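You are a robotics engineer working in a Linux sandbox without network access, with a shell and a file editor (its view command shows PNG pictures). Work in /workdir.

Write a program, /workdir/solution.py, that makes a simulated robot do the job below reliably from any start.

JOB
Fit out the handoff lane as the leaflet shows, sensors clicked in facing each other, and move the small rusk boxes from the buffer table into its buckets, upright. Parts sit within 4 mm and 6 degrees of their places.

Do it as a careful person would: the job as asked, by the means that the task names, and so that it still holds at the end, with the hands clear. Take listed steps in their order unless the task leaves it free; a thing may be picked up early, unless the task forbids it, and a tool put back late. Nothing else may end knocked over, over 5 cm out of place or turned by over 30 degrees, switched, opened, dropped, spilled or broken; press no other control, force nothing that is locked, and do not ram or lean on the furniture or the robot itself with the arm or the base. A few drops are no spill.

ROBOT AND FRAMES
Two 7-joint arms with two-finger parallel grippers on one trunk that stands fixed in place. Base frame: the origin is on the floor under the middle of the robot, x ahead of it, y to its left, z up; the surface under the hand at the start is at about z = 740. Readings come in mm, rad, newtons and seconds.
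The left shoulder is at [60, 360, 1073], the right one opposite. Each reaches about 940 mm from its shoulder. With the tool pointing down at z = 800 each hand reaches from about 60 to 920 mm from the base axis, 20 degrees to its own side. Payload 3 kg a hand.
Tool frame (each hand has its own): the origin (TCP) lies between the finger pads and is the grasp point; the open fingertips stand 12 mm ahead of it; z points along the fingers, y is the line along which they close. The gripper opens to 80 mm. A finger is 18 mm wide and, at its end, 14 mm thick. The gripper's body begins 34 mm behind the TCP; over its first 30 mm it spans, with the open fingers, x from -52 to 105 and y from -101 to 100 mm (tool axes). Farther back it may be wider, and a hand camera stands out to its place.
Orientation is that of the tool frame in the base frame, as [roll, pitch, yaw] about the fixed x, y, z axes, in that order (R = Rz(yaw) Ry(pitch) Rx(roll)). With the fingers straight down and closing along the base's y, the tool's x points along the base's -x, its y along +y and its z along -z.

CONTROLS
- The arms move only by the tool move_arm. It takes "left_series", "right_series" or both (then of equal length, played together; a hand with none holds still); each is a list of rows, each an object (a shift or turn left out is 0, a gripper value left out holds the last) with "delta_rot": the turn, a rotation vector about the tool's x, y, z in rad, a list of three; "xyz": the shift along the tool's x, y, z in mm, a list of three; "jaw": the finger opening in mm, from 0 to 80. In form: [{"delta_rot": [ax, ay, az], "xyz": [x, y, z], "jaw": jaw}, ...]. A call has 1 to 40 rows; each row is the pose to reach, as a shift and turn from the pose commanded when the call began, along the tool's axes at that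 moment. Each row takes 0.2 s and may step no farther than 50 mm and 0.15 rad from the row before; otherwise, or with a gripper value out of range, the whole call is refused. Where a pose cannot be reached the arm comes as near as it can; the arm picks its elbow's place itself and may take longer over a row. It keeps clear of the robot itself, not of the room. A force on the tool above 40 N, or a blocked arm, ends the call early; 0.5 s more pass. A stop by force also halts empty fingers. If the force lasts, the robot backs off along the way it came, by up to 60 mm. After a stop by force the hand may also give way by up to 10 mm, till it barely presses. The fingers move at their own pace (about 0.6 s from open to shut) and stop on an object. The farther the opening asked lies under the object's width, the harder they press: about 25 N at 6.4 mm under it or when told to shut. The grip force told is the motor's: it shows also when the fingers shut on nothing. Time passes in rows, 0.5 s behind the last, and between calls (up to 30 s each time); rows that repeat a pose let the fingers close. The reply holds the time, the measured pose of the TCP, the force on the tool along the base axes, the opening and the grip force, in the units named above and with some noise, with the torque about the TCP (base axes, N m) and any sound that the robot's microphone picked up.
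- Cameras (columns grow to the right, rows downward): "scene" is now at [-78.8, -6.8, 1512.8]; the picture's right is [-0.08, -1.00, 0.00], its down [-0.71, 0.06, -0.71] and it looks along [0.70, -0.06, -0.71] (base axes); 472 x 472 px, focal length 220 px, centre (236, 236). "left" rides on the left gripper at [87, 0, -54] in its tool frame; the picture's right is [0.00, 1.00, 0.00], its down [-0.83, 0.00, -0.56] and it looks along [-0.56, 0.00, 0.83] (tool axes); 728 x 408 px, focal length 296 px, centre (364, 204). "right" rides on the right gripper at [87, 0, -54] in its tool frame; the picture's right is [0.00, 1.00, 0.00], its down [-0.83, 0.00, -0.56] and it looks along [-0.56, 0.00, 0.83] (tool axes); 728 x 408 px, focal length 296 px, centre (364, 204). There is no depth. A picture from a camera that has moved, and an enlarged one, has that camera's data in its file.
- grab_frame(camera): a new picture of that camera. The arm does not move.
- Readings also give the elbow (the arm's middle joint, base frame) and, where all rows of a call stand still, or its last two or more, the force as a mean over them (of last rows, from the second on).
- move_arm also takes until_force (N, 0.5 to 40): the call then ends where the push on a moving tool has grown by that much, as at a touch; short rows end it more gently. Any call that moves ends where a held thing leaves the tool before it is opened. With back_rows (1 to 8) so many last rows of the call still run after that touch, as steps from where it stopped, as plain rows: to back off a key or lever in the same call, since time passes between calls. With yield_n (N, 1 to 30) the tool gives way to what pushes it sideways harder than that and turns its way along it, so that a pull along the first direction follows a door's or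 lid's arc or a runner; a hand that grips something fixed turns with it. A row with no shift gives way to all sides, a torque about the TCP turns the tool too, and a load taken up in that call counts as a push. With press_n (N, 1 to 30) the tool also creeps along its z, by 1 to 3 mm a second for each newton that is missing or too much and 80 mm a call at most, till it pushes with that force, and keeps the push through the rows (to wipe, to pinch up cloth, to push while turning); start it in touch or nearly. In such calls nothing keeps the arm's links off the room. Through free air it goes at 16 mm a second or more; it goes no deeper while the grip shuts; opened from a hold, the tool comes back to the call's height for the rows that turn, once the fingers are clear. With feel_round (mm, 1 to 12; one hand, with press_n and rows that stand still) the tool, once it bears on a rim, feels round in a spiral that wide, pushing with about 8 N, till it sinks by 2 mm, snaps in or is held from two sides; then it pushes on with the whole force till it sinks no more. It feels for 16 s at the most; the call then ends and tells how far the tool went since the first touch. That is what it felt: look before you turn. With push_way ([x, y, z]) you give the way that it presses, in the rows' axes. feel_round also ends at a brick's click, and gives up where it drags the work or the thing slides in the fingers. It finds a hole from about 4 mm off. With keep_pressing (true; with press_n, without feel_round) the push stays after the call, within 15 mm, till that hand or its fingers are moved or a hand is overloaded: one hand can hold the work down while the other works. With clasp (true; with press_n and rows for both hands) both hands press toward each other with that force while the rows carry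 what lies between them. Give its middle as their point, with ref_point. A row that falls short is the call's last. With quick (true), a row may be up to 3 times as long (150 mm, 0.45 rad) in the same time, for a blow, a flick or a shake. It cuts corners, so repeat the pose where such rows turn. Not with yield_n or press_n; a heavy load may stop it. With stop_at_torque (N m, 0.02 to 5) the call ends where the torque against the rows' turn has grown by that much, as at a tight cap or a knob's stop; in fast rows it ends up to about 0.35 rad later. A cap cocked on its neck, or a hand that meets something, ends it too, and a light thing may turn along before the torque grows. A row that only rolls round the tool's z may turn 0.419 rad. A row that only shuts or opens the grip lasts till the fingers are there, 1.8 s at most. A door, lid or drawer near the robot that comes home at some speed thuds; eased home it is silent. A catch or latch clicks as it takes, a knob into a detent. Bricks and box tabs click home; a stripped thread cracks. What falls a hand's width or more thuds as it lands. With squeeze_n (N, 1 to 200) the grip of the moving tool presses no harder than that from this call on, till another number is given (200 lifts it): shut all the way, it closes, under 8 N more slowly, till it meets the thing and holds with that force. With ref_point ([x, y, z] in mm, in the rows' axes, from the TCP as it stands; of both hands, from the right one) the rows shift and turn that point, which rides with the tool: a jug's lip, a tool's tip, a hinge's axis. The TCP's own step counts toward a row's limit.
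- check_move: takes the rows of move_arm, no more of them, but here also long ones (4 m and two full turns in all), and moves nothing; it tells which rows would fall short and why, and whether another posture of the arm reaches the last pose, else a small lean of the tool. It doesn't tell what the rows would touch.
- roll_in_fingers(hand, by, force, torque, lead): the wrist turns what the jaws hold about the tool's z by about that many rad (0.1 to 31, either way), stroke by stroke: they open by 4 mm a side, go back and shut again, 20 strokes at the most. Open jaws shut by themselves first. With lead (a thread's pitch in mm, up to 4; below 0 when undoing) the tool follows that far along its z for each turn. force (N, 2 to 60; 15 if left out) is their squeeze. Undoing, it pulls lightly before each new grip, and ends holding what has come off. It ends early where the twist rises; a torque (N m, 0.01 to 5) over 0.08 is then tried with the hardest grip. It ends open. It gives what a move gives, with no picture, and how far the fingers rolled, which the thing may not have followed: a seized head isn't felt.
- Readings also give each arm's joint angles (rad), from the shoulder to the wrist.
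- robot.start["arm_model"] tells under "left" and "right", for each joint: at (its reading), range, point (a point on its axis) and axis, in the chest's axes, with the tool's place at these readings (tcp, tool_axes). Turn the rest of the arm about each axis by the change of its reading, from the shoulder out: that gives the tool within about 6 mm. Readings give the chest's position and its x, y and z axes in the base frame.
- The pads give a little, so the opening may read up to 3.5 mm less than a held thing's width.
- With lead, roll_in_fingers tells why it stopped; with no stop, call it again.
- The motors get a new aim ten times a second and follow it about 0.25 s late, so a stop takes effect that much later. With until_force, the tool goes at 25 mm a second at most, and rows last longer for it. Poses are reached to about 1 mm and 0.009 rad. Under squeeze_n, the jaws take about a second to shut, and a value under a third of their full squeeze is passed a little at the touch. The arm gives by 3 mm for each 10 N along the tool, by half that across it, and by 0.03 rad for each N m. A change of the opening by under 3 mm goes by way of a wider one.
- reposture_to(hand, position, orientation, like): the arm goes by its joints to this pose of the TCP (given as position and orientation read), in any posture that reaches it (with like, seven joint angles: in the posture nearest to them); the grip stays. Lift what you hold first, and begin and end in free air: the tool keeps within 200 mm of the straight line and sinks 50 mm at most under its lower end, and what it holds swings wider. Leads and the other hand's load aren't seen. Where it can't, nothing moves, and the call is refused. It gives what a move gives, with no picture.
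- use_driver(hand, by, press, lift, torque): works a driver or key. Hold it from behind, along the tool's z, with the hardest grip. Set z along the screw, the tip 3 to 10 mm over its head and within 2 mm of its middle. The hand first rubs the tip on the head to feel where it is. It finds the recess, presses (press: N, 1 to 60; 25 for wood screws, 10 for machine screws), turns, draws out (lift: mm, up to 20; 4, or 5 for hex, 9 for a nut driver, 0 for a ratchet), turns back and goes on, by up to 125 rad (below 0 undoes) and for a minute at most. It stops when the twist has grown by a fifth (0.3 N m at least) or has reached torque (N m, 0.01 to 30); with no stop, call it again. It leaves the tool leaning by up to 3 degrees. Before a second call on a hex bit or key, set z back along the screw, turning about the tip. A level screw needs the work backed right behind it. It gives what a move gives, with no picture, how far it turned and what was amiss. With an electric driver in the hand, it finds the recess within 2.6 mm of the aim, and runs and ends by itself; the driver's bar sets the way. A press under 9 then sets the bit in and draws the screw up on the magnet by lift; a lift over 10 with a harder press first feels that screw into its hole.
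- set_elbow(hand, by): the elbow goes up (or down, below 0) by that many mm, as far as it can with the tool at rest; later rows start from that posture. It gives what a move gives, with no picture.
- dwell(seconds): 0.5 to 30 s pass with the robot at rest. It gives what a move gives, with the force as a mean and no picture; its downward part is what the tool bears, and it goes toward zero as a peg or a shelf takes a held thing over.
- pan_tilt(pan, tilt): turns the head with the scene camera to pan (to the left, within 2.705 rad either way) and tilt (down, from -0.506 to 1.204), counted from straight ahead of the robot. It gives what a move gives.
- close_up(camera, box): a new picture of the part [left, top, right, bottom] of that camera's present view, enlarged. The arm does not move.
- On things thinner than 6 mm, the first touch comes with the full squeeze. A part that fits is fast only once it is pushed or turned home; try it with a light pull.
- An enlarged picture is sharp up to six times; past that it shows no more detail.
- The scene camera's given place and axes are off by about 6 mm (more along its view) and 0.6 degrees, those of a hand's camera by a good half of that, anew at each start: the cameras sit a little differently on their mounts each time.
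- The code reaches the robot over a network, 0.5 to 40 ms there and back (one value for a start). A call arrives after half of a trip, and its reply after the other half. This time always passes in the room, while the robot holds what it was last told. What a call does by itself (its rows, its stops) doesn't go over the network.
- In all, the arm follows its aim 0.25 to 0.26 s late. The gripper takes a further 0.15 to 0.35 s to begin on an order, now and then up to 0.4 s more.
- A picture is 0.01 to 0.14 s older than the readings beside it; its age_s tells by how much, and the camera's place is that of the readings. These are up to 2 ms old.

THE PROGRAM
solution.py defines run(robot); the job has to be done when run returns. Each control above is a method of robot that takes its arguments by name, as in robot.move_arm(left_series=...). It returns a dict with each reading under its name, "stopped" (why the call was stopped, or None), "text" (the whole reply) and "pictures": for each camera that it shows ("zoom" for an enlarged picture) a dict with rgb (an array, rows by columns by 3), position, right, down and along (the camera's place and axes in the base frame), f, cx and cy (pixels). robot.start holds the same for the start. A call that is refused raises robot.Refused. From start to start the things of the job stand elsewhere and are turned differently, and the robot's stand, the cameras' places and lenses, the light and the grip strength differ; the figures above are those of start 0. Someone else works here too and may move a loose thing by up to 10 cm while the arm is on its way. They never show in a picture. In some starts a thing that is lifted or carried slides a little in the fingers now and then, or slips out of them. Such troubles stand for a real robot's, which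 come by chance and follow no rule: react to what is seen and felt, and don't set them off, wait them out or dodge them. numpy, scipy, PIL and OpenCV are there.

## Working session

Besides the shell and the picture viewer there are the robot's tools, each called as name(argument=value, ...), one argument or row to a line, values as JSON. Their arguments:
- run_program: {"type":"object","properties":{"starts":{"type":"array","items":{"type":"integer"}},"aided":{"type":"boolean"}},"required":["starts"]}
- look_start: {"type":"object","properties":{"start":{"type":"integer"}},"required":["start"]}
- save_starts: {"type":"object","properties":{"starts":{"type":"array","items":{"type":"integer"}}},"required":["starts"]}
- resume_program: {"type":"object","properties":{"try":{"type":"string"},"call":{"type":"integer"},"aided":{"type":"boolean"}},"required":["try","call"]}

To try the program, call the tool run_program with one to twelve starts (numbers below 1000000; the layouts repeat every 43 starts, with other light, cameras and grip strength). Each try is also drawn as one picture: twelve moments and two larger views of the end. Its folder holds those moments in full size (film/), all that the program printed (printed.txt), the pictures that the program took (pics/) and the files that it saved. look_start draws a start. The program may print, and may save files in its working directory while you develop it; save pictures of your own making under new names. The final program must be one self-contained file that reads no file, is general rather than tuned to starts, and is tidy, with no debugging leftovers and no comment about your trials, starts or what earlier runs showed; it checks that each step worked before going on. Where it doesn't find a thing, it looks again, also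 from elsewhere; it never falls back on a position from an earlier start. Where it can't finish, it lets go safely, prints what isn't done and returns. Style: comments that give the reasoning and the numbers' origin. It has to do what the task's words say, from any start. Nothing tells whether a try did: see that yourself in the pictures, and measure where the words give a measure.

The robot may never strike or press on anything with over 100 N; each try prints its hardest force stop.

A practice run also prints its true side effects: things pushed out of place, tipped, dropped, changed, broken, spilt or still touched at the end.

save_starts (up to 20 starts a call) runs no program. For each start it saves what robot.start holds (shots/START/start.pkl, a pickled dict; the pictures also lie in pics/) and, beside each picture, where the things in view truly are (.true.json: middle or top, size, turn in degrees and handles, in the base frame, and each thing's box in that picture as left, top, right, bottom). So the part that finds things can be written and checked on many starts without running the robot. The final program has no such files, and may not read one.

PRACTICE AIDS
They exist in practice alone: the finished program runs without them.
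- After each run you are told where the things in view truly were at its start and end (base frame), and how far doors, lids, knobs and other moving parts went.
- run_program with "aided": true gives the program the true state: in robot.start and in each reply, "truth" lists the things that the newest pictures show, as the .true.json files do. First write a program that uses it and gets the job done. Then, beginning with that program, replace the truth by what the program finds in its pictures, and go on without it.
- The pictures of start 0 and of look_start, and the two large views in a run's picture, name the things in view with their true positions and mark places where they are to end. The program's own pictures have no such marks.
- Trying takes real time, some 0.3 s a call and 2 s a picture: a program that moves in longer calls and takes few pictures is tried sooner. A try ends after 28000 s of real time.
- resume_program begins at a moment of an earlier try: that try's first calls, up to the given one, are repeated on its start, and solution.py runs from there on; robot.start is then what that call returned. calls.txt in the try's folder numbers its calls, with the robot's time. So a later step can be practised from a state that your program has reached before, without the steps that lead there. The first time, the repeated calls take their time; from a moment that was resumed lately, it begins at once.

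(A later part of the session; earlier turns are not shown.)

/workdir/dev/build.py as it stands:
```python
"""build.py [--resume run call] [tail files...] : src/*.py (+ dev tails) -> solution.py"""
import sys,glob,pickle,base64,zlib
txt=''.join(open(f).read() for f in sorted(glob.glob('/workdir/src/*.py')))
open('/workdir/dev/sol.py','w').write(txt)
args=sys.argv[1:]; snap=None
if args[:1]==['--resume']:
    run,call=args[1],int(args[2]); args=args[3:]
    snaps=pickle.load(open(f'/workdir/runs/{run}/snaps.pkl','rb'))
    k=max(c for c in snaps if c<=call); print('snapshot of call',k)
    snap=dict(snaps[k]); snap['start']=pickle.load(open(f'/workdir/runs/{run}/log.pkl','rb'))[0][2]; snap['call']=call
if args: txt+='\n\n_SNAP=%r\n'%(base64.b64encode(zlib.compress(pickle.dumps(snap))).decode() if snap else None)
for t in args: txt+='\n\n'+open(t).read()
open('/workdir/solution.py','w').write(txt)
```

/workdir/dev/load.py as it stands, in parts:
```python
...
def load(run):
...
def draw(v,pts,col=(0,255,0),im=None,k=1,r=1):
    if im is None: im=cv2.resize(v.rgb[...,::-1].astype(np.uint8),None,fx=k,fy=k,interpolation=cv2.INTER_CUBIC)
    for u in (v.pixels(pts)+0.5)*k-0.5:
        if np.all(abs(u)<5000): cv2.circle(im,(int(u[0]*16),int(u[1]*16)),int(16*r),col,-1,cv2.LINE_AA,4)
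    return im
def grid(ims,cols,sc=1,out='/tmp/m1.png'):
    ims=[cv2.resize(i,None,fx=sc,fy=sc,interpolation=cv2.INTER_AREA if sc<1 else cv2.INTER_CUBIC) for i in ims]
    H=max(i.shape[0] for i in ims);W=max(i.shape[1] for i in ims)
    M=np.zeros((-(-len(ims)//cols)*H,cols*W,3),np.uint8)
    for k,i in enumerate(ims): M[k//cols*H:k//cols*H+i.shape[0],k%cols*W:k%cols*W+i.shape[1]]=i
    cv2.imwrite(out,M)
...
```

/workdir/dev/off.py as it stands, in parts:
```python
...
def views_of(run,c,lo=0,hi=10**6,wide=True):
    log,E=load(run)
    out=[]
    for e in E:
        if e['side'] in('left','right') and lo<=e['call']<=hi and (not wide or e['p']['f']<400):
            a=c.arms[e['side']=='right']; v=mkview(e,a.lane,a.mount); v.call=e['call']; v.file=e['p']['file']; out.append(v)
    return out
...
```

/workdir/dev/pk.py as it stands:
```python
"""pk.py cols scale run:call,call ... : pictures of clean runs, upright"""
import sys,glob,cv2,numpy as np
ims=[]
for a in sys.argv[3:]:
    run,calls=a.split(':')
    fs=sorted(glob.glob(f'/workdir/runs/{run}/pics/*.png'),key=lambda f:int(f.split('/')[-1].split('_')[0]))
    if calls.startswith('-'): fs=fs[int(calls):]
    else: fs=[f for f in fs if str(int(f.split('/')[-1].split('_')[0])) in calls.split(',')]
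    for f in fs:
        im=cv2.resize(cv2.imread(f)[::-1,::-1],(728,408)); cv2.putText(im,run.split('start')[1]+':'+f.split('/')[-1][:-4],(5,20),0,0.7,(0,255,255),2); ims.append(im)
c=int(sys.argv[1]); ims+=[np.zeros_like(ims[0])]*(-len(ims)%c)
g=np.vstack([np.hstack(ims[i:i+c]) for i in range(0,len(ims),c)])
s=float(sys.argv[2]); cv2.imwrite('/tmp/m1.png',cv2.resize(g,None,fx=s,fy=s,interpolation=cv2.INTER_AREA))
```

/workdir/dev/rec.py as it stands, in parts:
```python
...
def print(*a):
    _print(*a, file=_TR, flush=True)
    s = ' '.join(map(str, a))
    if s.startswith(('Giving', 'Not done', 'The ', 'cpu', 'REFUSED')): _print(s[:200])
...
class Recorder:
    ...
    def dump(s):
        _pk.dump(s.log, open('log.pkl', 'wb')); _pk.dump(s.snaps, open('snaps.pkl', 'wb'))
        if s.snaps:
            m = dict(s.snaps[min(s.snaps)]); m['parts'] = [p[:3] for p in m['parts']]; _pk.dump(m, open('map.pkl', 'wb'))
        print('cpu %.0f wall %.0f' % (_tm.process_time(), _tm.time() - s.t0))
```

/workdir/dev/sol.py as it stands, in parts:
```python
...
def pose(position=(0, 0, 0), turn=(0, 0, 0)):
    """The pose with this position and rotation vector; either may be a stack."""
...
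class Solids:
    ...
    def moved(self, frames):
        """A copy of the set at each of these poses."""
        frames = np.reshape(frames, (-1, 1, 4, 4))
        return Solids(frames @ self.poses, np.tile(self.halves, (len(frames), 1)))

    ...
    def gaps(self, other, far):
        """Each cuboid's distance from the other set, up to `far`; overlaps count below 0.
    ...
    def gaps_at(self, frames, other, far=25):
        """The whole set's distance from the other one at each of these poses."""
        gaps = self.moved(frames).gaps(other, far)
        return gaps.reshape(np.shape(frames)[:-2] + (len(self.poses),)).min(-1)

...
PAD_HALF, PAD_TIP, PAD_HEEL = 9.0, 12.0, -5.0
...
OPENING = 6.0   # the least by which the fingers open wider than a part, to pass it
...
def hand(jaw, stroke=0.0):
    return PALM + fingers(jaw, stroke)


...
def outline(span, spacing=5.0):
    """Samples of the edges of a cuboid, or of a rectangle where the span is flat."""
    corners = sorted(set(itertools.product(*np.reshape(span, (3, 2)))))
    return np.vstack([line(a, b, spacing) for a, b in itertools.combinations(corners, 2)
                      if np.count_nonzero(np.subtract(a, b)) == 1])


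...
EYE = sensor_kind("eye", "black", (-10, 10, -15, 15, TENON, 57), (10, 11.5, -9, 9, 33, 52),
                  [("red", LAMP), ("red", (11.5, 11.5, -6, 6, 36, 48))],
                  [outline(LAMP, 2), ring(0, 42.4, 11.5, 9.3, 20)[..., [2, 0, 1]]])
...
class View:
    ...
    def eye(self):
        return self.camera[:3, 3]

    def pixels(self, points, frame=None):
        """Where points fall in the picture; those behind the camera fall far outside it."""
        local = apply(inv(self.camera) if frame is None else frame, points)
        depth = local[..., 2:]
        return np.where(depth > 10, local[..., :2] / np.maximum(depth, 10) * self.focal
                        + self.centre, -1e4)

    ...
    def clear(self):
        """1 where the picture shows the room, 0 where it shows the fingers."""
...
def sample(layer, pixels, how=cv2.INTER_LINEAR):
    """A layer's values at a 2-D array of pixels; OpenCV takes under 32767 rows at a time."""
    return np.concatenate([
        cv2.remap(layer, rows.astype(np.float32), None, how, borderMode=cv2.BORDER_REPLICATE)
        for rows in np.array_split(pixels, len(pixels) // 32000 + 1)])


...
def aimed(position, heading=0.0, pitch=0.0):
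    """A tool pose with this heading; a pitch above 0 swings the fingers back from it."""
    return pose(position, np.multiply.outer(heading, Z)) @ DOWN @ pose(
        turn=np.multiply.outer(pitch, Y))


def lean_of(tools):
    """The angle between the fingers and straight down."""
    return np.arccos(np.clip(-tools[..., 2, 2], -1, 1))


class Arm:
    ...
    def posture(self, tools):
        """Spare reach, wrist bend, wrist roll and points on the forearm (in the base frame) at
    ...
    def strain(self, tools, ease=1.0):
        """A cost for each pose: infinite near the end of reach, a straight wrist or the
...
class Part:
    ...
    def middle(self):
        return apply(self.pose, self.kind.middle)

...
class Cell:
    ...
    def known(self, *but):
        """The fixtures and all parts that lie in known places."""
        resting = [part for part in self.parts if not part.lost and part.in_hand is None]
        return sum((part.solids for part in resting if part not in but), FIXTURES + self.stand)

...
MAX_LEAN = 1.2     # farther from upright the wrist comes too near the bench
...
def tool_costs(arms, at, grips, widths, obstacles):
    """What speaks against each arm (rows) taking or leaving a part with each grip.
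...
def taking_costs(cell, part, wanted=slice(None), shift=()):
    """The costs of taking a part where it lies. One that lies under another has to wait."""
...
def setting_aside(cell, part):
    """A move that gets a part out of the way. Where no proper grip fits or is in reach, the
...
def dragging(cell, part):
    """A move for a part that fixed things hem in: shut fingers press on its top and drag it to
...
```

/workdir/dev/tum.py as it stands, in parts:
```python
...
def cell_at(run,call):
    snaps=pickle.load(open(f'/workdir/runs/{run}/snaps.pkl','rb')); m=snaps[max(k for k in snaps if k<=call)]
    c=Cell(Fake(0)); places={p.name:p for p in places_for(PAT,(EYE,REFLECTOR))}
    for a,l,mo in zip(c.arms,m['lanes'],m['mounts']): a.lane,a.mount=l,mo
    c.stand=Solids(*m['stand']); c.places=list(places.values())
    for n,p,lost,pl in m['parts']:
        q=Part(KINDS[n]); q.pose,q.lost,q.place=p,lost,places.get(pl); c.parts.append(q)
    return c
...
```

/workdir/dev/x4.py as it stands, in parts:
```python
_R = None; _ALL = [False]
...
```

```bash
cd /workdir; cat dev/t6.py dev/off.py; head -c 1500 runs/040_start21/calls.txt
```

```text
from tum import *
def case(run):
    c=cell_at(run,10**6); pl={p.name:p for p in c.places}
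    for q,(n,p,lost,place) in zip(c.parts,pickle.load(open(f'/workdir/dev/case_{run}.pkl','rb'))): q.pose,q.lost,q.place=p,lost,pl.get(place)
    return c
def aside(c,m):
    up=m.part.pose[2,:3]; rest=max(m.part.kind.rests,key=lambda r:r[2,:3]@up); spots=spare_poses(m.part.kind,[rest],c.known())
    costs=tool_costs([m.arm],spots,m.grip,np.full(len(spots),m.width),c.known()); return spots[costs.argmin()]
def sim(c,verbose=False):
    for place in c.places:
        for k in range(6):
            if is_filled(c,place): break
            t0=time.time()
            try: m=plan(c,place)
            except Trouble as e: print('  !!',place.name,e); return
            if not np.isfinite(m.cost): print('  !! inf',place.name); return
            g=m.grip
            if m.width is None: print('    drag',m.part.kind.name,'cost %.1f'%m.cost,(m.goal-m.part.pose)[:3,3],m.arm.side,(m.part.pose@g)[:3,2],(m.part.pose@g)[:3,1],'%.0fs'%(time.time()-t0))
            if m.goal is None: print('    aside',m.part.kind.name,'cost %.1f w %.1f'%(m.cost,m.width)); m=m._replace(goal=aside(c,m))
            if verbose or not place.holds(m.goal) or m.part.pose[2,2]<0.99 or m.cost>8: print('   ',place.name,'cost %.1f'%m.cost,m.arm.side,m.part.kind.name,m.part.middle.round(),m.part.pose[:3,2],'->',m.goal[:3,3].round(),m.goal[:3,2],'w',m.width,g[:3,3].round(),np.degrees(lean_of(np.array([m.part.pose,m.goal])@g)).round(),'%.1fs'%(time.time()-t0))
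            m.part.pose=m.goal
if __name__=='__main__':
    for st in sys.argv[1:]:
        run='017_start'+st; print(run); sim(case(run) if st!='1' else cell_at(run,10**6))
import sys; sys.path.insert(0,'/workdir/dev')
from load import *
class Fake:
    def __init__(s,st): s.start=pickle.load(open(f'/workdir/shots/{st}/start.pkl','rb'))
KINDS={k.name:k for k in [BUCKET,RAIL,EYE,REFLECTOR,*BOXES.values()]}
PAT=[[BOXES[{'y':'yellow','r':'red','b':'blue'}[c]] for c in r] for r in 'yby rrb ybr bry'.split()]
def cell_of(run):
    m=pickle.load(open(glob.glob(f'/workdir/runs/{run}/map.pkl')[0],'rb')); st=int(run.split('start')[1])
    c=Cell(Fake(st if st<12 else 0))
    for a,l,mo in zip(c.arms,m['lanes'],m['mounts']): a.lane,a.mount=l,mo
    c.stand=Solids(*m['stand'])
    for n,p,lost in m['parts']:
        q=Part(KINDS[n]); q.pose,q.lost=p,lost; c.parts.append(q)
    return c
def simulate(c,verbose=True):
    out=[]
    for place in places_for(PAT,(EYE,REFLECTOR)):
        for k in range(5):
            t0=time.time()
            try: m=plan(c,place)
            except Trouble as e: print('  !!',place.name,e); break
            g=m.part.kind.grips[m.grip]; a,b=m.part.pose@g,m.goal@g; w=m.part.kind.widths[m.grip]
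            gp=[hand(w+OPENING).gaps_at(t,c.known(m.part)) for t in (a,b)]
            direct=norm(m.goal[:2,3]-place.pose[:2,3])<1
            if verbose or not direct or m.cost>7: print('  %-20s %s %-10s cost %.1f w %2.0f at'%(place.name,m.arm.side[0],'' if direct else 'STAGE '+m.part.kind.name,m.cost,w),g[:3,3].round(),'lean %.0f head %.0f>%.0f gaps %.1f %.1f fall %.0f  %.1fs'%(np.degrees(lean_of(a)),np.degrees(m.arm.coordinates(a)[3]),np.degrees(m.arm.coordinates(b)[3]),*gp,0,time.time()-t0))
            m.part.pose=m.goal
            if direct: m.part.pose=place.pose; m.part.place=place; break
if __name__=='__main__':
    for r in sys.argv[2:]:
        c=cell_of(r); print(r,c.left.lane[:2,3].round()); simulate(c,int(sys.argv[1]))
def views_of(run,c,lo=0,hi=10**6,wide=True):
    log,E=load(run)
    out=[]
    for e in E:
        if e['side'] in('left','right') and lo<=e['call']<=hi and (not wide or e['p']['f']<400):
            a=c.arms[e['side']=='right']; v=mkview(e,a.lane,a.mount); v.call=e['call']; v.file=e['p']['file']; out.append(v)
    return out
def show(kind,at,V,n=6,k=4,half=50,others=NOTHING):
    ims=[]
    for v in V:
        u=v.pixels(apply(at,kind.middle)[None])[0]
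        if v.inside(u,10):
            pts=apply(at,kind.edges[:,0]); pts=pts[v.shows(pts,kind.solids.moved(at)+others)]
            im=cv2.copyMakeBorder(draw(v,pts,k=k,r=1),*[half*k]*4,0); a,b=(u*k).astype(int); ims.append(im[b:b+2*half*k,a:a+2*half*k])
    return ims[:n]
1 2.5 s move_arm
2 5.2 s move_arm
3 6.3 s pan_tilt
4 6.3 s grab_frame
5 10.5 s move_arm
6 10.5 s grab_frame
7 10.6 s grab_frame
8 12.6 s move_arm
9 12.6 s grab_frame
10 12.6 s close_up
11 12.7 s close_up
12 15.4 s move_arm
13 15.4 s grab_frame
14 15.4 s close_up
15 17.8 s move_arm
16 17.8 s grab_frame
17 17.8 s close_up
18 20.9 s move_arm
19 20.9 s grab_frame
20 20.9 s close_up
21 26.5 s move_arm
22 26.5 s grab_frame
23 26.5 s close_up
24 29.0 s move_arm
25 29.1 s grab_frame
26 29.1 s close_up
27 34.1 s move_arm
28 38.2 s move_arm
29 38.2 s grab_frame
30 38.2 s grab_frame
31 40.3 s move_arm
32 40.3 s grab_frame
33 40.3 s close_up
34 40.4 s close_up
35 43.1 s move_arm
36 43.1 s grab_frame
37 43.1 s close_up
38 45.5 s move_arm
39 45.5 s grab_frame
40 45.5 s close_up
41 48.6 s move_arm
42 48.6 s grab_frame
43 48.6 s close_up
44 54.2 s move_arm
45 54.2 s grab_frame
46 54.2 s close_up
47 56.8 s move_arm
48 56.8 s grab_frame
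49 56.8 s close_up
50 61.6 s move_arm
51 61.6 s grab_frame
52 62.2 s close_up
53 64.6 s move_arm
54 64.6 s grab_frame
55 67.2 s move_arm
56 67.2 s grab_frame
57 69.9 s move_arm
58 69.9 s grab_frame
59 72.8 s move_arm
60 72.8 s grab_frame
61 81.8 s move_arm
62 81.8 s close_up
63 85.6 s move_arm
64 85.6 s close_up
65 90.5 s move_arm
66 90.5 s close_up
67 94.2 s move_arm
68 94.2 s close_up
69 97.7 s move_arm
70 100.4 s move_arm
71 100.4 s grab_frame
72 102.5 s move_arm
73 102.5 s grab_frame
74 106.3 s move_arm
75 106.3 s grab_frame
76 112.9 s move_arm
77 119.8 s m
```

```bash
cd /workdir/dev; cat > t26.py <<'E'
from t6 import *
for call in (75,158,176,194):
    c=cell_at('041_start12',call); p=[q for q in c.parts if q.kind is EYE][0]
    t=taking_costs(c,p); print(call,p.pose[:3,3],p.pose[:3,0],np.isfinite(t).sum(1),t.min(1))
    for i in np.argsort(t.min(0))[:3]:
        if np.isfinite(t[:,i].min()): T=p.pose@EYE.grips[i]; print('   ',EYE.widths[i],T[:3,3],T[:3,2],T[:3,1])
m=setting_aside(c,p); print('aside',m.cost)
m=dragging(c,p); print('drag',m.cost)
E
python t26.py
```

```text
75 [ 142.16 -119.69  740.15] [-0.99 -0.16 -0.  ] [0 0] [inf inf]
158 [ 142.18 -119.66  740.09] [-0.99 -0.17 -0.  ] [0 0] [inf inf]
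176 [ 142.18 -119.66  740.09] [-0.99 -0.17 -0.  ] [0 0] [inf inf]
194 [ 142.18 -119.66  740.09] [-0.99 -0.17 -0.  ] [0 0] [inf inf]
aside inf
drag inf
```

```bash
cd /workdir/dev; cat > t26.py <<'E'
from t6 import *
for call in (75,194):
    c=cell_at('041_start12',call); p=[q for q in c.parts if q.kind is EYE][0]
    T=p.pose@EYE.grips; ok=(lean_of(T)<MAX_LEAN)&(abs(T[:,2,1])<0.7)
    st=np.array([a.strain(T) for a in c.arms]); print(call,ok.sum(),(np.isfinite(st)&ok).sum(1))
    g=np.array([hand(w,OPENING).gaps_at(t,c.known(p),12) for t,w in zip(T[ok],EYE.widths[ok])])
    idx=np.nonzero(ok)[0]
    for i in np.argsort(-g)[:12]:
        t=T[idx[i]]; K=c.known(p); H=hand(EYE.widths[idx[i]],OPENING).moved(t); gk=K.gaps(H,20); gh=H.gaps(K,20)
        print('  gap %.1f'%g[i],EYE.widths[idx[i]],t[:3,3],t[:3,2],t[:3,0],st[:,idx[i]],'obst',K.poses[gk.argmin(),:3,3],'hand',gh.argmin(), [np.round(v,2) for v in c.right.posture(t[None])[:3]])
E
python t26.py
```

```text
75 5046 [  0 354]
  gap -2.7 30.0 [ 138.04 -120.34  800.13] [ 0.5   0.08 -0.86] [-0.85 -0.14 -0.5 ] [inf inf] obst [330.5   0.  878. ] hand 2 [array([68.66]), array([0.22]), array([-0.19])]
  gap -3.2 30.0 [ 138.05 -120.34  797.13] [ 0.5   0.08 -0.86] [-0.85 -0.14 -0.5 ] [inf inf] obst [ 90. -87. 823.] hand 0 [array([68.]), array([0.22]), array([-0.19])]
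  gap -4.7 30.0 [ 138.06 -120.34  794.13] [ 0.5   0.08 -0.86] [-0.85 -0.14 -0.5 ] [inf inf] obst [ 90. -87. 823.] hand 0 [array([67.34]), array([0.22]), array([-0.2])]
  gap -4.7 30.0 [ 132.14 -121.33  794.12] [ 0.38  0.06 -0.92] [-0.91 -0.15 -0.39] [ inf 0.73] obst [330.5   0.  878. ] hand 2 [array([59.27]), array([0.41]), array([-0.13])]
  gap -4.8 30.0 [ 132.15 -121.33  791.12] [ 0.38  0.06 -0.92] [-0.91 -0.15 -0.39] [ inf 0.74] obst [330.5   0.  878. ] hand 2 [array([58.7]), array([0.41]), array([-0.13])]
  gap -4.8 30.0 [ 145.94 -119.04  797.16] [ 0.6   0.1  -0.79] [-0.78 -0.13 -0.61] [inf inf] obst [330.5   0.  878. ] hand 8 [array([68.62]), array([0.08]), array([0.11])]
  gap -5.3 30.0 [ 145.95 -119.04  794.16] [ 0.6   0.1  -0.79] [-0.78 -0.13 -0.61] [inf inf] obst [ 90. -87. 823.] hand 0 [array([67.77]), array([0.08]), array([0.12])]
  gap -5.8 30.0 [ 135.09 -120.83  797.13] [ 0.5   0.08 -0.86] [-0.85 -0.14 -0.5 ] [inf inf] obst [ 90. -87. 823.] hand 0 [array([70.89]), array([0.21]), array([-0.2])]
  gap -6.2 30.0 [ 138.07 -120.34  791.13] [ 0.5   0.08 -0.86] [-0.85 -0.14 -0.5 ] [inf inf] obst [ 90. -87. 823.] hand 0 [array([66.66]), array([0.22]), array([-0.2])]
  gap -6.6 30.0 [ 141.99 -119.69  800.14] [ 0.5   0.08 -0.86] [-0.85 -0.14 -0.5 ] [inf inf] obst [330.5   0.  878. ] hand 2 [array([64.8]), array([0.24]), array([-0.19])]
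  gap -6.7 30.0 [ 142.   -119.69  797.14] [ 0.5   0.08 -0.86] [-0.85 -0.14 -0.5 ] [inf inf] obst [330.5   0.  878. ] hand 2 [array([64.15]), array([0.23]), array([-0.19])]
  gap -6.7 30.0 [ 142.   -119.69  797.14] [ 0.6   0.1  -0.79] [-0.78 -0.13 -0.61] [inf inf] obst [ 90. -87. 823.] hand 0 [array([72.11]), array([0.08]), array([0.13])]
194 5046 [  0 357]
  gap -15.1 30.0 [ 132.17 -121.33  791.06] [ 0.26  0.04 -0.97] [-0.95 -0.16 -0.26] [ inf 0.17] obst [  0. -87. 824.] hand 0 [array([40.6]), array([0.63]), array([-0.09])]
  gap -15.2 30.0 [ 135.13 -120.83  791.07] [ 0.26  0.04 -0.97] [-0.95 -0.16 -0.26] [ inf 0.14] obst [330.5   0.  878. ] hand 2 [array([37.64]), array([0.65]), array([-0.09])]
  gap -15.3 30.0 [ 135.12 -120.83  794.07] [ 0.26  0.04 -0.97] [-0.95 -0.16 -0.26] [ inf 0.14] obst [  0. -87. 824.] hand 11 [array([38.11]), array([0.65]), array([-0.09])]
  gap -15.6 30.0 [ 132.17 -121.33  794.06] [ 0.26  0.04 -0.97] [-0.95 -0.16 -0.26] [ inf 0.17] obst [  0. -87. 824.] hand 11 [array([41.07]), array([0.64]), array([-0.09])]
  gap -15.9 30.0 [ 142.03 -119.66  794.09] [ 0.38  0.06 -0.92] [-0.91 -0.15 -0.39] [ inf 0.65] obst [  0. -87. 824.] hand 0 [array([49.48]), array([0.44]), array([-0.12])]
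  gap -15.9 30.0 [ 138.08 -120.33  794.08] [ 0.38  0.06 -0.92] [-0.91 -0.15 -0.39] [ inf 0.68] obst [  0. -87. 824.] hand 0 [array([53.39]), array([0.43]), array([-0.12])]
  gap -15.9 30.0 [ 135.12 -120.83  794.07] [ 0.38  0.06 -0.92] [-0.91 -0.15 -0.39] [ inf 0.71] obst [  0. -87. 824.] hand 0 [array([56.33]), array([0.42]), array([-0.12])]
  gap -15.9 30.0 [ 132.17 -121.33  794.06] [ 0.38  0.06 -0.92] [-0.91 -0.15 -0.39] [ inf 0.73] obst [  0. -87. 824.] hand 0 [array([59.26]), array([0.41]), array([-0.12])]
  gap -16.4 30.0 [ 142.02 -119.66  797.09] [ 0.38  0.06 -0.92] [-0.91 -0.15 -0.39] [ inf 0.64] obst [  0. -87. 824.] hand 11 [array([50.02]), array([0.45]), array([-0.12])]
  gap -17.1 30.0 [ 145.96 -119.    797.1 ] [ 0.5   0.08 -0.86] [-0.85 -0.14 -0.5 ] [inf inf] obst [  0. -87. 824.] hand 0 [array([60.29]), array([0.25]), array([-0.17])]
  gap -17.1 30.0 [ 142.02 -119.66  797.09] [ 0.5   0.08 -0.86] [-0.85 -0.14 -0.5 ] [inf inf] obst [  0. -87. 824.] hand 0 [array([64.16]), array([0.23]), array([-0.18])]
  gap -17.7 30.0 [ 135.12 -120.83  797.07] [ 0.5   0.08 -0.86] [-0.85 -0.14 -0.5 ] [inf inf] obst [  0. -87. 824.] hand 11 [array([70.91]), array([0.21]), array([-0.19])]
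```

```bash
cd /workdir; grep -n "" runs/040_start21/calls.txt | sed -n '275,345p' | awk '{printf "%s %s %s | ", $1,$2,$4}' | sed 's/[0-9]*://g'; echo; ls runs/040_start21/pics/*.png | sed 's/.*\///' | sort -n | awk -F_ '$1>270 && $1<420' | tr '\n' ' '
```

```text
275 444.6 grab_frame | 276 446.4 move_arm | 277 446.4 grab_frame | 278 449.5 move_arm | 279 449.5 grab_frame | 280 451.3 move_arm | 281 451.3 grab_frame | 282 463.2 move_arm | 283 463.2 close_up | 284 466.2 move_arm | 285 466.2 close_up | 286 478.9 move_arm | 287 480.0 set_elbow | 288 484.4 move_arm | 289 484.4 grab_frame | 290 485.7 move_arm | 291 488.8 move_arm | 292 490.9 move_arm | 293 491.8 move_arm | 294 494.1 move_arm | 295 496.2 move_arm | 296 497.1 move_arm | 297 497.1 grab_frame | 298 499.4 move_arm | 299 499.4 grab_frame | 300 501.4 move_arm | 301 501.4 grab_frame | 302 504.9 move_arm | 303 504.9 grab_frame | 304 506.7 move_arm | 305 506.7 grab_frame | 306 521.2 move_arm | 307 521.2 close_up | 308 524.4 move_arm | 309 524.4 close_up | 310 526.5 move_arm | 311 526.6 grab_frame | 312 528.9 move_arm | 313 528.9 grab_frame | 314 531.8 move_arm | 315 531.8 grab_frame | 316 536.2 move_arm | 317 536.2 grab_frame | 318 538.7 move_arm | 319 538.7 grab_frame | 320 552.2 move_arm | 321 552.2 close_up | 322 555.3 move_arm | 323 555.3 close_up | 324 557.7 move_arm | 325 557.7 grab_frame | 326 560.2 move_arm | 327 560.2 grab_frame | 328 563.2 move_arm | 329 563.2 grab_frame | 330 567.5 move_arm | 331 567.5 grab_frame | 332 570.6 move_arm | 333 570.7 grab_frame | 334 583.9 move_arm | 335 584.0 close_up | 336 586.9 move_arm | 337 586.9 close_up | 338 589.7 move_arm | 339 589.7 grab_frame | 340 592.0 move_arm | 341 592.0 grab_frame | 342 597.0 move_arm | 343 598.4 set_elbow | 344 602.0 move_arm | 345 602.0 grab_frame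 | 
271_right.png 273_right.png 281_zoom.png 295_right.png 298_left.png 307_zoom.png 312_left.png 314_left.png 316_left.png 318_left.png 320_left.png 323_zoom.png 325_zoom.png 329_right.png 338_right.png 340_right.png 342_right.png 344_right.png 346_right.png 349_zoom.png 351_zoom.png 353_right.png 355_right.png 357_right.png 359_right.png 361_right.png 364_zoom.png 366_zoom.png 368_right.png 370_right.png 372_right.png 374_right.png 376_right.png 379_zoom.png 381_zoom.png 383_right.png 385_right.png 389_left.png 391_left.png 396_left.png 402_zoom.png 404_zoom.png 408_right.png 411_right.png 413_right.png 415_right.png 417_right.png 419_right.png 
```

```bash
cd /workdir; wc -l runs/040_start21/calls.txt runs/041_start21/calls.txt; tail -3 runs/040_start21/calls.txt runs/041_start21/calls.txt; ls runs/041_start21/pics/*.png | sed 's/.*\///' | sort -n | tail -2;  ls runs/040_start21/pics/*.png | sed 's/.*\///' | sort -n | head -20 | tr '\n' ' '; python dev/pk.py 3 0.6 040_start21:295,298,307,312,323,325,329,338,349,351,364,366
```

```text
  548 runs/040_start21/calls.txt
  492 runs/041_start21/calls.txt
 1040 total
539_left.png
541_left.png
000_left.png 000_right.png 000_scene.png 005_scene.png 007_left.png 008_left.png 011_left.png 012_zoom.png 013_zoom.png 015_left.png 016_zoom.png 019_left.png 020_zoom.png 022_left.png 023_zoom.png 026_left.png 027_zoom.png 029_left.png 030_zoom.png 034_right.png tail: option used in invalid context -- 3
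```

View /tmp/m1.png

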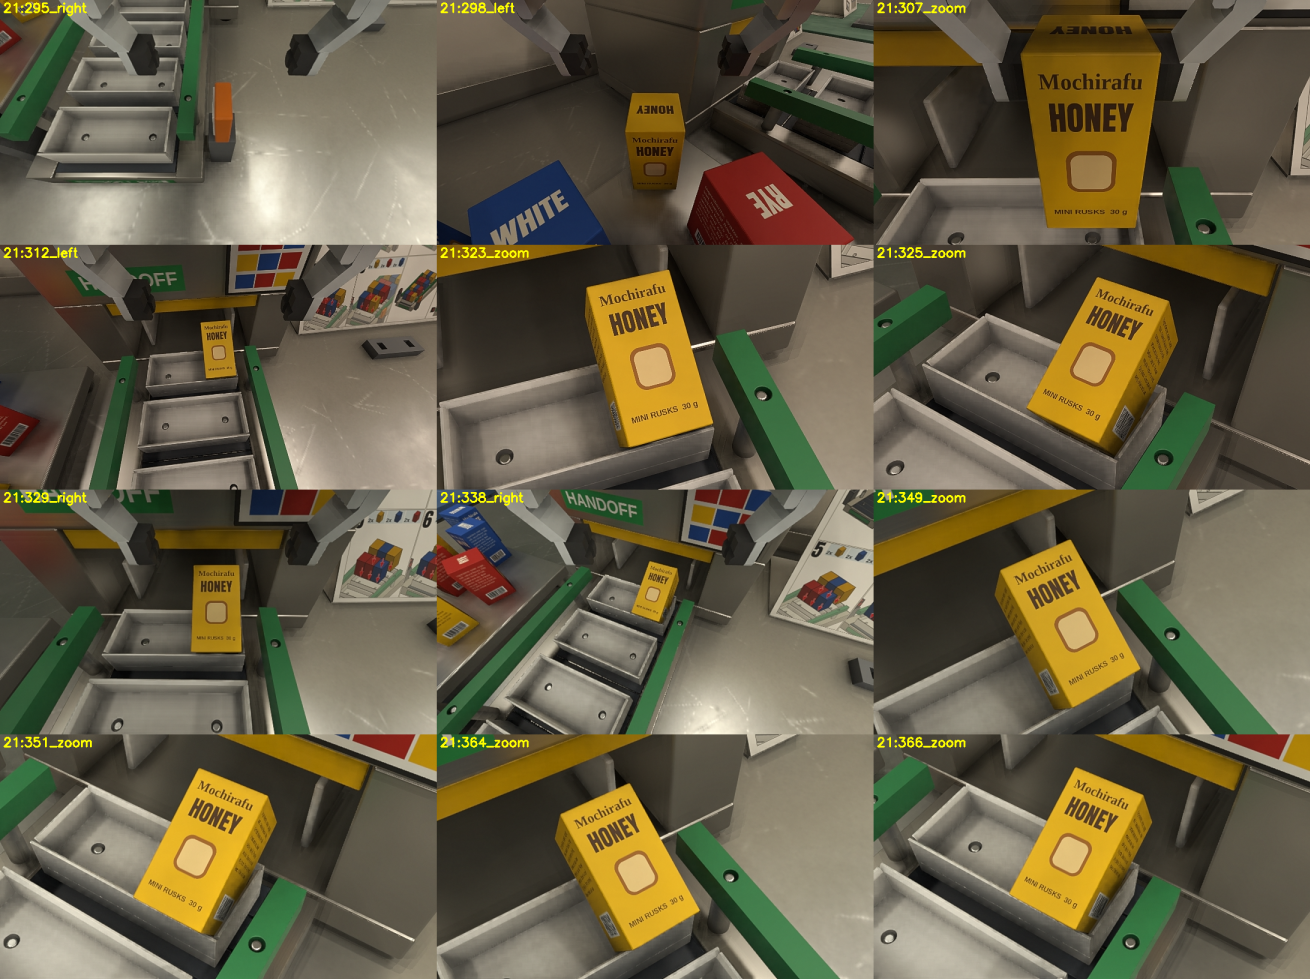

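```bash
cd /workdir; sed -n '255,274p' runs/040_start21/calls.txt | tr '\n' '|'; python - <<'E'
import pickle,shutil,numpy as np
s=pickle.load(open('runs/041_start21/snaps.pkl','rb'))[252]
s=dict(s); parts=list(s['parts'])
for i,(n,p,l,pl) in enumerate(parts):
    if n=='yellow box' and abs(p[0,3]-142)<3:
        q=np.eye(4); q[:3,3]=(117,-40,800); parts[i]=(n,q,True,None)
s['parts']=parts; s['parked']=[False,True]
pickle.dump({0:s},open('runs/040_start21/snaps.pkl','wb')); shutil.copy('runs/041_start21/log.pkl','runs/040_start21/log.pkl')
E
```

```text
255 412.0 s move_arm|256 413.7 s move_arm|257 413.8 s grab_frame|258 417.7 s move_arm|259 421.4 s move_arm|260 421.4 s grab_frame|261 422.8 s move_arm|262 425.9 s move_arm|263 427.9 s move_arm|264 429.2 s move_arm|265 431.3 s move_arm|266 433.6 s move_arm|267 436.0 s move_arm|268 436.0 s close_up|269 437.9 s move_arm|270 438.9 s move_arm|271 440.8 s move_arm|272 442.3 s move_arm|273 442.3 s grab_frame|274 444.6 s move_arm|
```

```bash
cd /workdir; cat > dev/short.py <<'E'
PATIENCE = 2
_adv = advance
_left = [int("_N_")]
def advance(cell, place):
    _left[0] -= 1
    if _left[0] < 0: raise KeyboardInterrupt
    _adv(cell, place)
_run2 = run
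def run(robot):
    try: _run2(robot)
    except KeyboardInterrupt: _R.dump()
E
sed 's/_N_/3/' dev/short.py > /tmp/short.py; python dev/build.py --resume 040_start21 273 dev/rec.py dev/x4.py /tmp/short.py
```

```text
snapshot of call 0
```

resume_program(
  try="040_start21",
  call=273,
)

```text
start 21: the program ran to its end; ended at 548 s after 47 calls; force stops 0; side effects: none; picture: runs/042_start21/film.png
truly, at the start (base frame, mm): lane bucket middle [520.0, -279.0, 756.0], turned -143.0 degrees; lane bucket middle [649.0, -186.0, 756.0], turned 87.0 degrees; lane bucket middle [410.0, -53.0, 756.0], turned -75.0 degrees; lane bucket middle [798.0, -270.0, 756.0], turned -127.0 degrees; guide rail middle [649.0, -387.0, 750.0], turned -86.0 degrees; guide rail middle [704.0, -458.0, 750.0], turned -101.0 degrees; small rusk box middle [784.0, 328.0, 817.0], turned -89.0 degrees; small rusk box middle [527.0, 387.0, 817.0], turned -95.0 degrees; small rusk box middle [635.0, 374.0, 817.0], turned 89.0 degrees; small rusk box middle [638.0, 241.0, 817.0], turned -97.0 degrees; small rusk box middle [816.0, 396.0, 817.0], turned -174.0 degrees; small rusk box middle [720.0, 245.0, 817.0], turned 68.0 degrees; small rusk box middle [625.0, 312.0, 817.0], turned -102.0 degrees; small rusk box middle [705.0, 325.0, 817.0], turned -88.0 degrees; small rusk box middle [545.0, 299.0, 817.0], turned -72.0 degrees; small rusk box middle [729.0, 389.0, 817.0], turned -84.0 degrees
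truly, at the end (base frame, mm): lane bucket middle [626.0, 1.0, 796.0], turned -90.0 degrees; lane bucket middle [548.0, 0.0, 796.0], turned 90.0 degrees; lane bucket middle [782.0, 0.0, 796.0], turned 90.0 degrees; lane bucket middle [704.0, 0.0, 796.0], turned -90.0 degrees; guide rail middle [665.0, 87.0, 824.0], turned -90.0 degrees; guide rail middle [665.0, -87.0, 824.0], turned -90.0 degrees; small rusk box middle [784.0, 328.0, 817.0], turned -89.0 degrees; small rusk box middle [527.0, 387.0, 817.0], turned -95.0 degrees; small rusk box middle [635.0, 374.0, 817.0], turned 89.0 degrees; small rusk box middle [638.0, 241.0, 817.0], turned -97.0 degrees; small rusk box middle [816.0, 396.0, 817.0], turned -174.0 degrees; small rusk box middle [720.0, 245.0, 817.0], turned 68.0 degrees; small rusk box middle [625.0, 312.0, 817.0], turned -102.0 degrees; small rusk box middle [705.0, 325.0, 817.0], turned -88.0 degrees; small rusk box middle [545.0, 299.0, 817.0], turned -72.0 degrees; small rusk box middle [729.0, 389.0, 817.0], turned -84.0 degrees
Not done: right box of row 1, left box of row 1, middle box of row 1, right box of row 2, left box of row 2, middle box of row 2, right box of row 3, left box of row 3, middle box of row 3, right box 
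cpu 34 wall 110
```

```bash
cd /workdir; cut -c1-220 runs/042_start21/trace.txt
```

```text
[273] prepared; lane [ 665.06    0.46] lost ['yellow box']
[273] ?? search 117 -40 ['yellow box']
     [287] examined yellow box  [117.00 -42.00 841.00] [-0.86  0.00 -0.51]
    [287] ?? yellow box at [117.00 -42.00 841.00] up [-0.86  0.00 -0.51]
[287] == right box of row 1 right yellow box from [150.00 -42.00 860.00] to [-252.00   70.00  760.00] cost 13.5 w 48 lean 8 [  0.00  14.00  38.00]
     [289] ELBOW raise_elbow right [ 0.05 -0.41 -0.52  2.47 -0.23  1.05 -0.31] -> [-0.24 -0.37 -0.25  2.48 -0.10  1.03 -0.41] moved [ 0.10  0.10  0.00] 
     [292] fit      yellow box ev 0.52 [-1.64 -2.00 -0.23] [ 0.11 -0.07  8.30]
     [294] {'until_force': 5.0} err [ 0.28 -0.63 -0.06] F [-0.10  0.30 -0.40] jaw 60.1  
     [295] {'squeeze_n': 18.0} err [-0.50  0.60  0.40] F [ 0.90  3.60  2.00] jaw 39.1  
     [297] {'until_force': 15.0} err [-0.30  0.35  0.10] F [-0.00 -0.90  0.00] jaw 60.4  
Setback: the fingers did not close on the yellow box
[297] ?? search 116 -44 ['yellow box']
     [312] examined yellow box  [105.00 -40.00 871.00] [-0.92  0.01 -0.40]
    [312] ?? yellow box at [105.00 -40.00 871.00] up [-0.92  0.01 -0.40]
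[312] == right box of row 1 right yellow box from [140.00 -40.00 886.00] to [-263.00   97.00  764.00] cost 8.9 w 40 lean 10 [ 10.00   0.00  56.00]
     [314] fit      yellow box ev 0.42 [-0.42 -4.15 -0.02] [ 0.29 -0.15 17.76]
     [316] {'until_force': 5.0} err [-0.85  0.33 -0.36] F [-0.00 -0.10  0.40] jaw 64.0  
     [317] {'squeeze_n': 18.0} err [ 0.00  0.00  0.00] F [ 0.40  0.80  0.60] jaw 0.0  
     [319] {'until_force': 15.0} err [ 0.83 -0.86  0.17] F [ 0.50  1.30 -0.60] jaw 63.3  
Setback: the fingers did not close on the yellow box
Not done: right box of row 1, left box of row 1, middle box of row 1, right box of row 2, left box of row 2, middle box of row 2, right box of row 3, left box of row 3, middle box of row 3, right box of row 4, left box o
cpu 34 wall 110
```

```bash
cd /workdir/dev; cat load.py; cat > t27.py <<'E'
from t6 import *
run='041_start12'; c=cell_at(run,10**6); V=views_of(run,c,256,266)
ims=[]
E_=np.vstack([outline((166,166,-110,110,780,880),3),outline((166,166,-160,160,740,1011),3)])[:,0]
for v in V[:4]:
    ims.append(draw(v,E_,k=2,r=1)[::-1,::-1])
grid(ims,2,0.6)
E
python t27.py
```

```text
import sys,time,pickle,glob,json,os; sys.path.insert(0,'/workdir/dev')
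from sol import *
np.set_printoptions(suppress=True,precision=2,linewidth=200)
def load(run):
    d=glob.glob(f'/workdir/runs/{run}')[0]; log=pickle.load(open(d+'/log.pkl','rb'))
    files=[f for f in sorted(glob.glob(d+'/pics/*.png'),key=lambda f:int(os.path.basename(f).split('_')[0])) if '/000_' not in f]
    k=max(0,len(files)-sum(len(o['pictures']) for _,_,o in log[1:])); last=log[0][2]; out=[]
    for i,(name,kw,o) in enumerate(log[1:],1):
        if 'left_position' in o: last=o
        for cam,p in o['pictures'].items():
            p=dict(p); p['file']=files[k] if k<len(files) else None; k+=1
            out.append(dict(p=p,side=kw.get('camera'),reading=last,note=o.get('note',{}),call=i))
    return log,out
def tool_of(r,side): return pose(r[side+'_position'],Rotation.from_euler('xyz',r[side+'_orientation']).as_rotvec())
def mkview(e,lane,mount=CAMERA):
    p=e['p']
    if 'rgb' not in p: p['rgb']=cv2.imread(p['file'])[...,::-1].copy()
    tool=inv(lane)@tool_of(e['reading'],e['side'])
    v=View(p,tool@mount,fingers(e['reading'][e['side']+'_grip_width']).moved(tool)); v.tool=tool; return v
def draw(v,pts,col=(0,255,0),im=None,k=1,r=1):
    if im is None: im=cv2.resize(v.rgb[...,::-1].astype(np.uint8),None,fx=k,fy=k,interpolation=cv2.INTER_CUBIC)
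    for u in (v.pixels(pts)+0.5)*k-0.5:
        if np.all(abs(u)<5000): cv2.circle(im,(int(u[0]*16),int(u[1]*16)),int(16*r),col,-1,cv2.LINE_AA,4)
    return im
def grid(ims,cols,sc=1,out='/tmp/m1.png'):
    ims=[cv2.resize(i,None,fx=sc,fy=sc,interpolation=cv2.INTER_AREA if sc<1 else cv2.INTER_CUBIC) for i in ims]
    H=max(i.shape[0] for i in ims);W=max(i.shape[1] for i in ims)
    M=np.zeros((-(-len(ims)//cols)*H,cols*W,3),np.uint8)
    for k,i in enumerate(ims): M[k//cols*H:k//cols*H+i.shape[0],k%cols*W:k%cols*W+i.shape[1]]=i
    cv2.imwrite(out,M)
def truth(start):
    out={}
    for f in glob.glob(f'/workdir/shots/{start}/pics/*.true.json'):
        for t in json.load(open(f))['things']: out[tuple(t['centre'])]=t
    return list(out.values())
def calib(E):
    e=E[0]; lane=e['note']['lane']; v=mkview(e,lane)
    c=[rectangles([v],(x-40,x+40,y-40,y+40),SOCKET_Z,(17,10.8),'black',1,3) for x,y in SOCKETS]
    a,b=c[0][0][1][:3,3],c[1][0][1][:3,3]
    lane=lane@pose((a+b)/2,Z*np.arctan2(b[0]-a[0],a[1]-b[1]))@pose((-SOCKET_X,0,-SOCKET_Z))
    V=[mkview(e,lane) for e in E if e['note'].get('tag') in('lane','cal','calz')]
    def ff(views): return lambda x:[inv(v.tool@CAMERA@pose(x[4:7],x[7:10]))@pose(x[:3],Z*x[3]) for v in views]
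    x=np.zeros(10)
    for k,sp in enumerate((1,0.3,0.1)):
        use=[v for v in V if v.focal<400 or k>0]
        for v,F in zip(use,ff(use)(x)): v.camera=inv(F)
        ed=[LANE_EDGES[v.shows(LANE_EDGES[:,0],FIXTURES)] for v in use]
        keep=[i for i,q in enumerate(ed) if len(q)>5]; use=[use[i] for i in keep]; ed=[ed[i] for i in keep]
        x,ag=align(use,ed,ff(use),x,sp*np.array([4,4,0.3,0.02,4,4,5,.008,.008,.008]))
    return lane@pose(x[:3],Z*x[3]),CAMERA@pose(x[4:7],x[7:10])
```

View /tmp/m1.png

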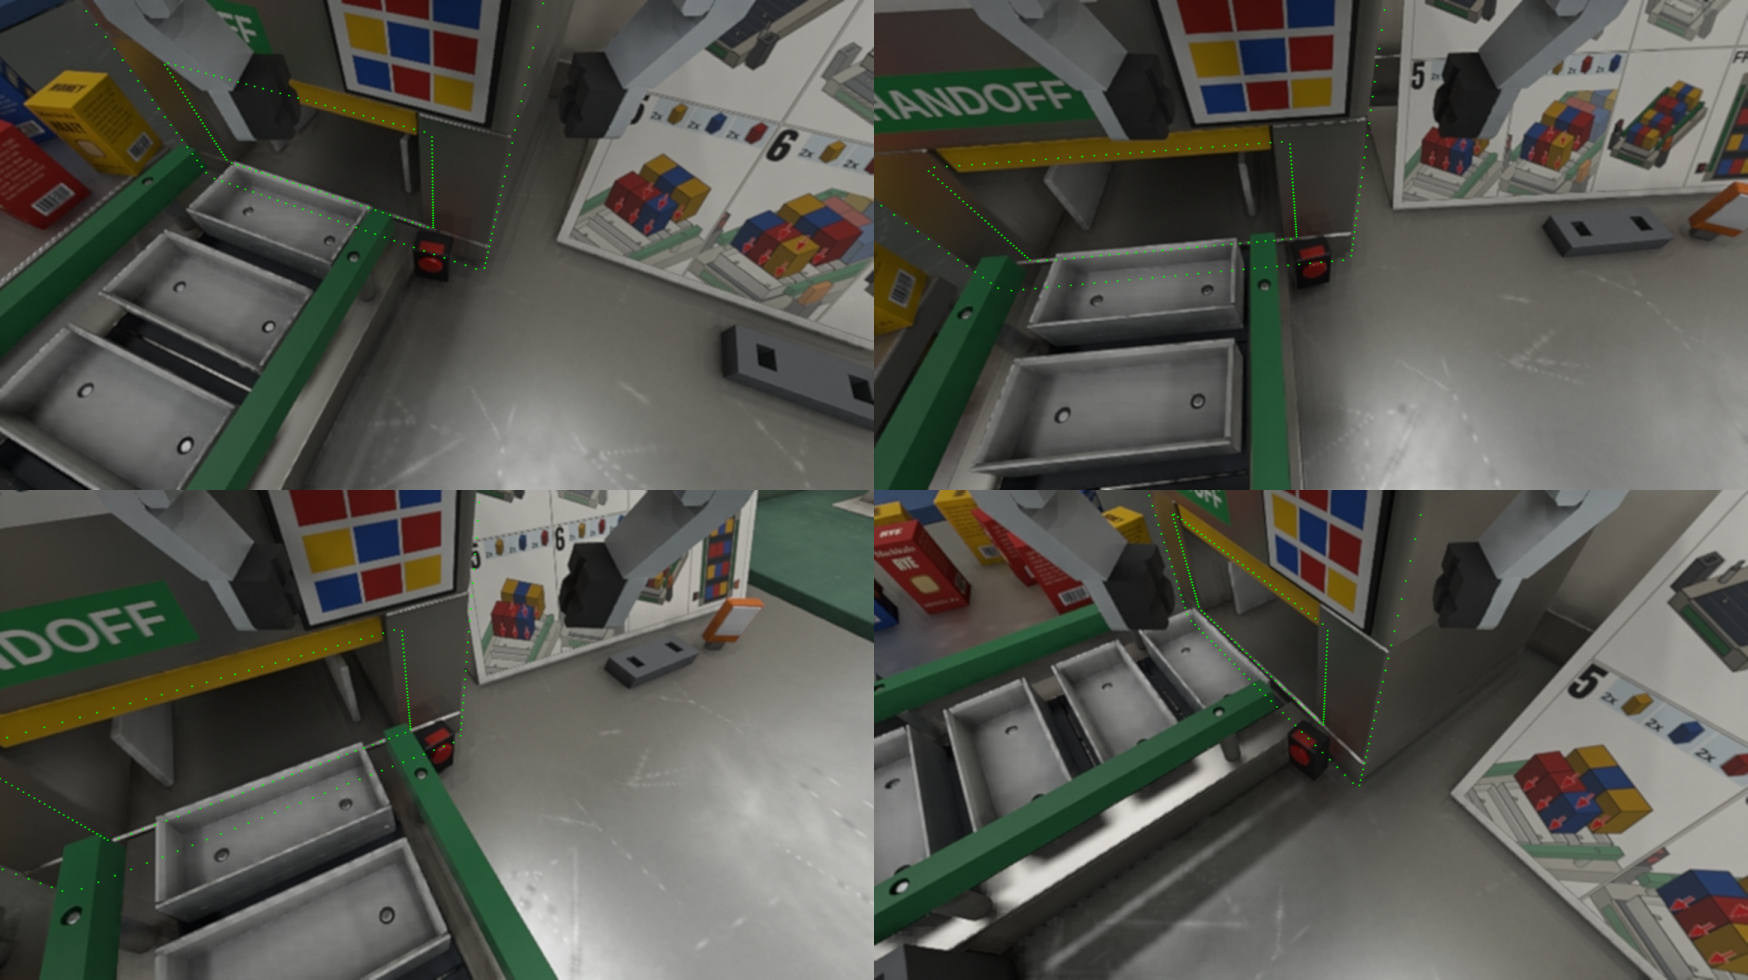

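```bash
cd /workdir/dev; cat > t27.py <<'E'
from t6 import *
run='041_start12'; c=cell_at(run,10**6); V=views_of(run,c,256,330)
for x in (162,166,170,174):
  zs=np.arange(860,900,1.0); out=[]
  for v in V[:10]:
    P=np.array([[(x,y,z) for y in range(-80,0,5)] for z in zs],float); pix=v.pixels(P); ok=sample(v.clear(),pix)>0.9
    hsv=cv2.cvtColor(v.rgb,cv2.COLOR_RGB2HSV); m=((abs(hsv[...,0]-42)<12)&(hsv[...,1]>0.7)).astype(np.float32)
    s=(sample(m,pix)*ok).sum(1)/np.maximum(ok.sum(1),1); z=zs[s>0.5]; out.append((int(z.min()),int(z.max())) if len(z) else None)
  print(x,out)
for call in (75,194):
    c=cell_at('041_start12',call); p=[q for q in c.parts if q.kind is EYE][0]
    m=setting_aside(c,p); print('aside',m.cost); m=dragging(c,p); print('drag',m.cost)
    top=pose((*p.middle[:2],797))
    for jaw,off in ((0,0),(70,42),(70,-42)):
        H,P,R=np.array(list(itertools.product(np.arange(24)*np.pi/12,np.arange(-3,4)/5,(-0.4,-0.2,0,0.2,0.4)))).T
        pr=aimed((0,0,0),H,P)@pose(turn=np.outer(R,X))@pose((0,-off,-PAD_TIP))
        t0=time.time(); k=tool_costs(c.arms,top,pr,np.full(len(pr),float(jaw)),c.known(p)); i=k.min(0).argmin()
        print(call,jaw,off,np.isfinite(k).sum(1),'%.1f'%k.min(),H[i],P[i],R[i],'%.1fs'%(time.time()-t0))
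E
python t27.py
```

```text
162 [(880, 895), (877, 894), (877, 894), (883, 896), (882, 896), (879, 895), (877, 894), (877, 894), (878, 894), (887, 897)]
166 [(877, 892), (874, 891), (874, 891), (878, 892), (878, 892), (876, 892), (874, 891), (874, 891), (875, 891), (881, 889)]
170 [(873, 888), (871, 889), (871, 889), (874, 888), (873, 888), (872, 889), (871, 888), (871, 889), (872, 888), (874, 883)]
174 [(870, 885), (868, 886), (868, 886), (869, 884), (869, 884), (869, 886), (868, 886), (868, 886), (868, 886), (868, 876)]
aside inf
drag inf
75 0 0 [0 2] 4.2 6.021385919380436 -0.6 0.0 0.0s
75 70 42 [0 3] 4.2 6.021385919380436 -0.6 0.2 0.0s
75 70 -42 [0 0] inf 0.0 -0.6 -0.4 0.0s
aside inf
drag inf
194 0 0 [0 0] inf 0.0 -0.6 -0.4 0.0s
194 70 42 [0 0] inf 0.0 -0.6 -0.4 0.0s
194 70 -42 [0 0] inf 0.0 -0.6 -0.4 0.0s
```

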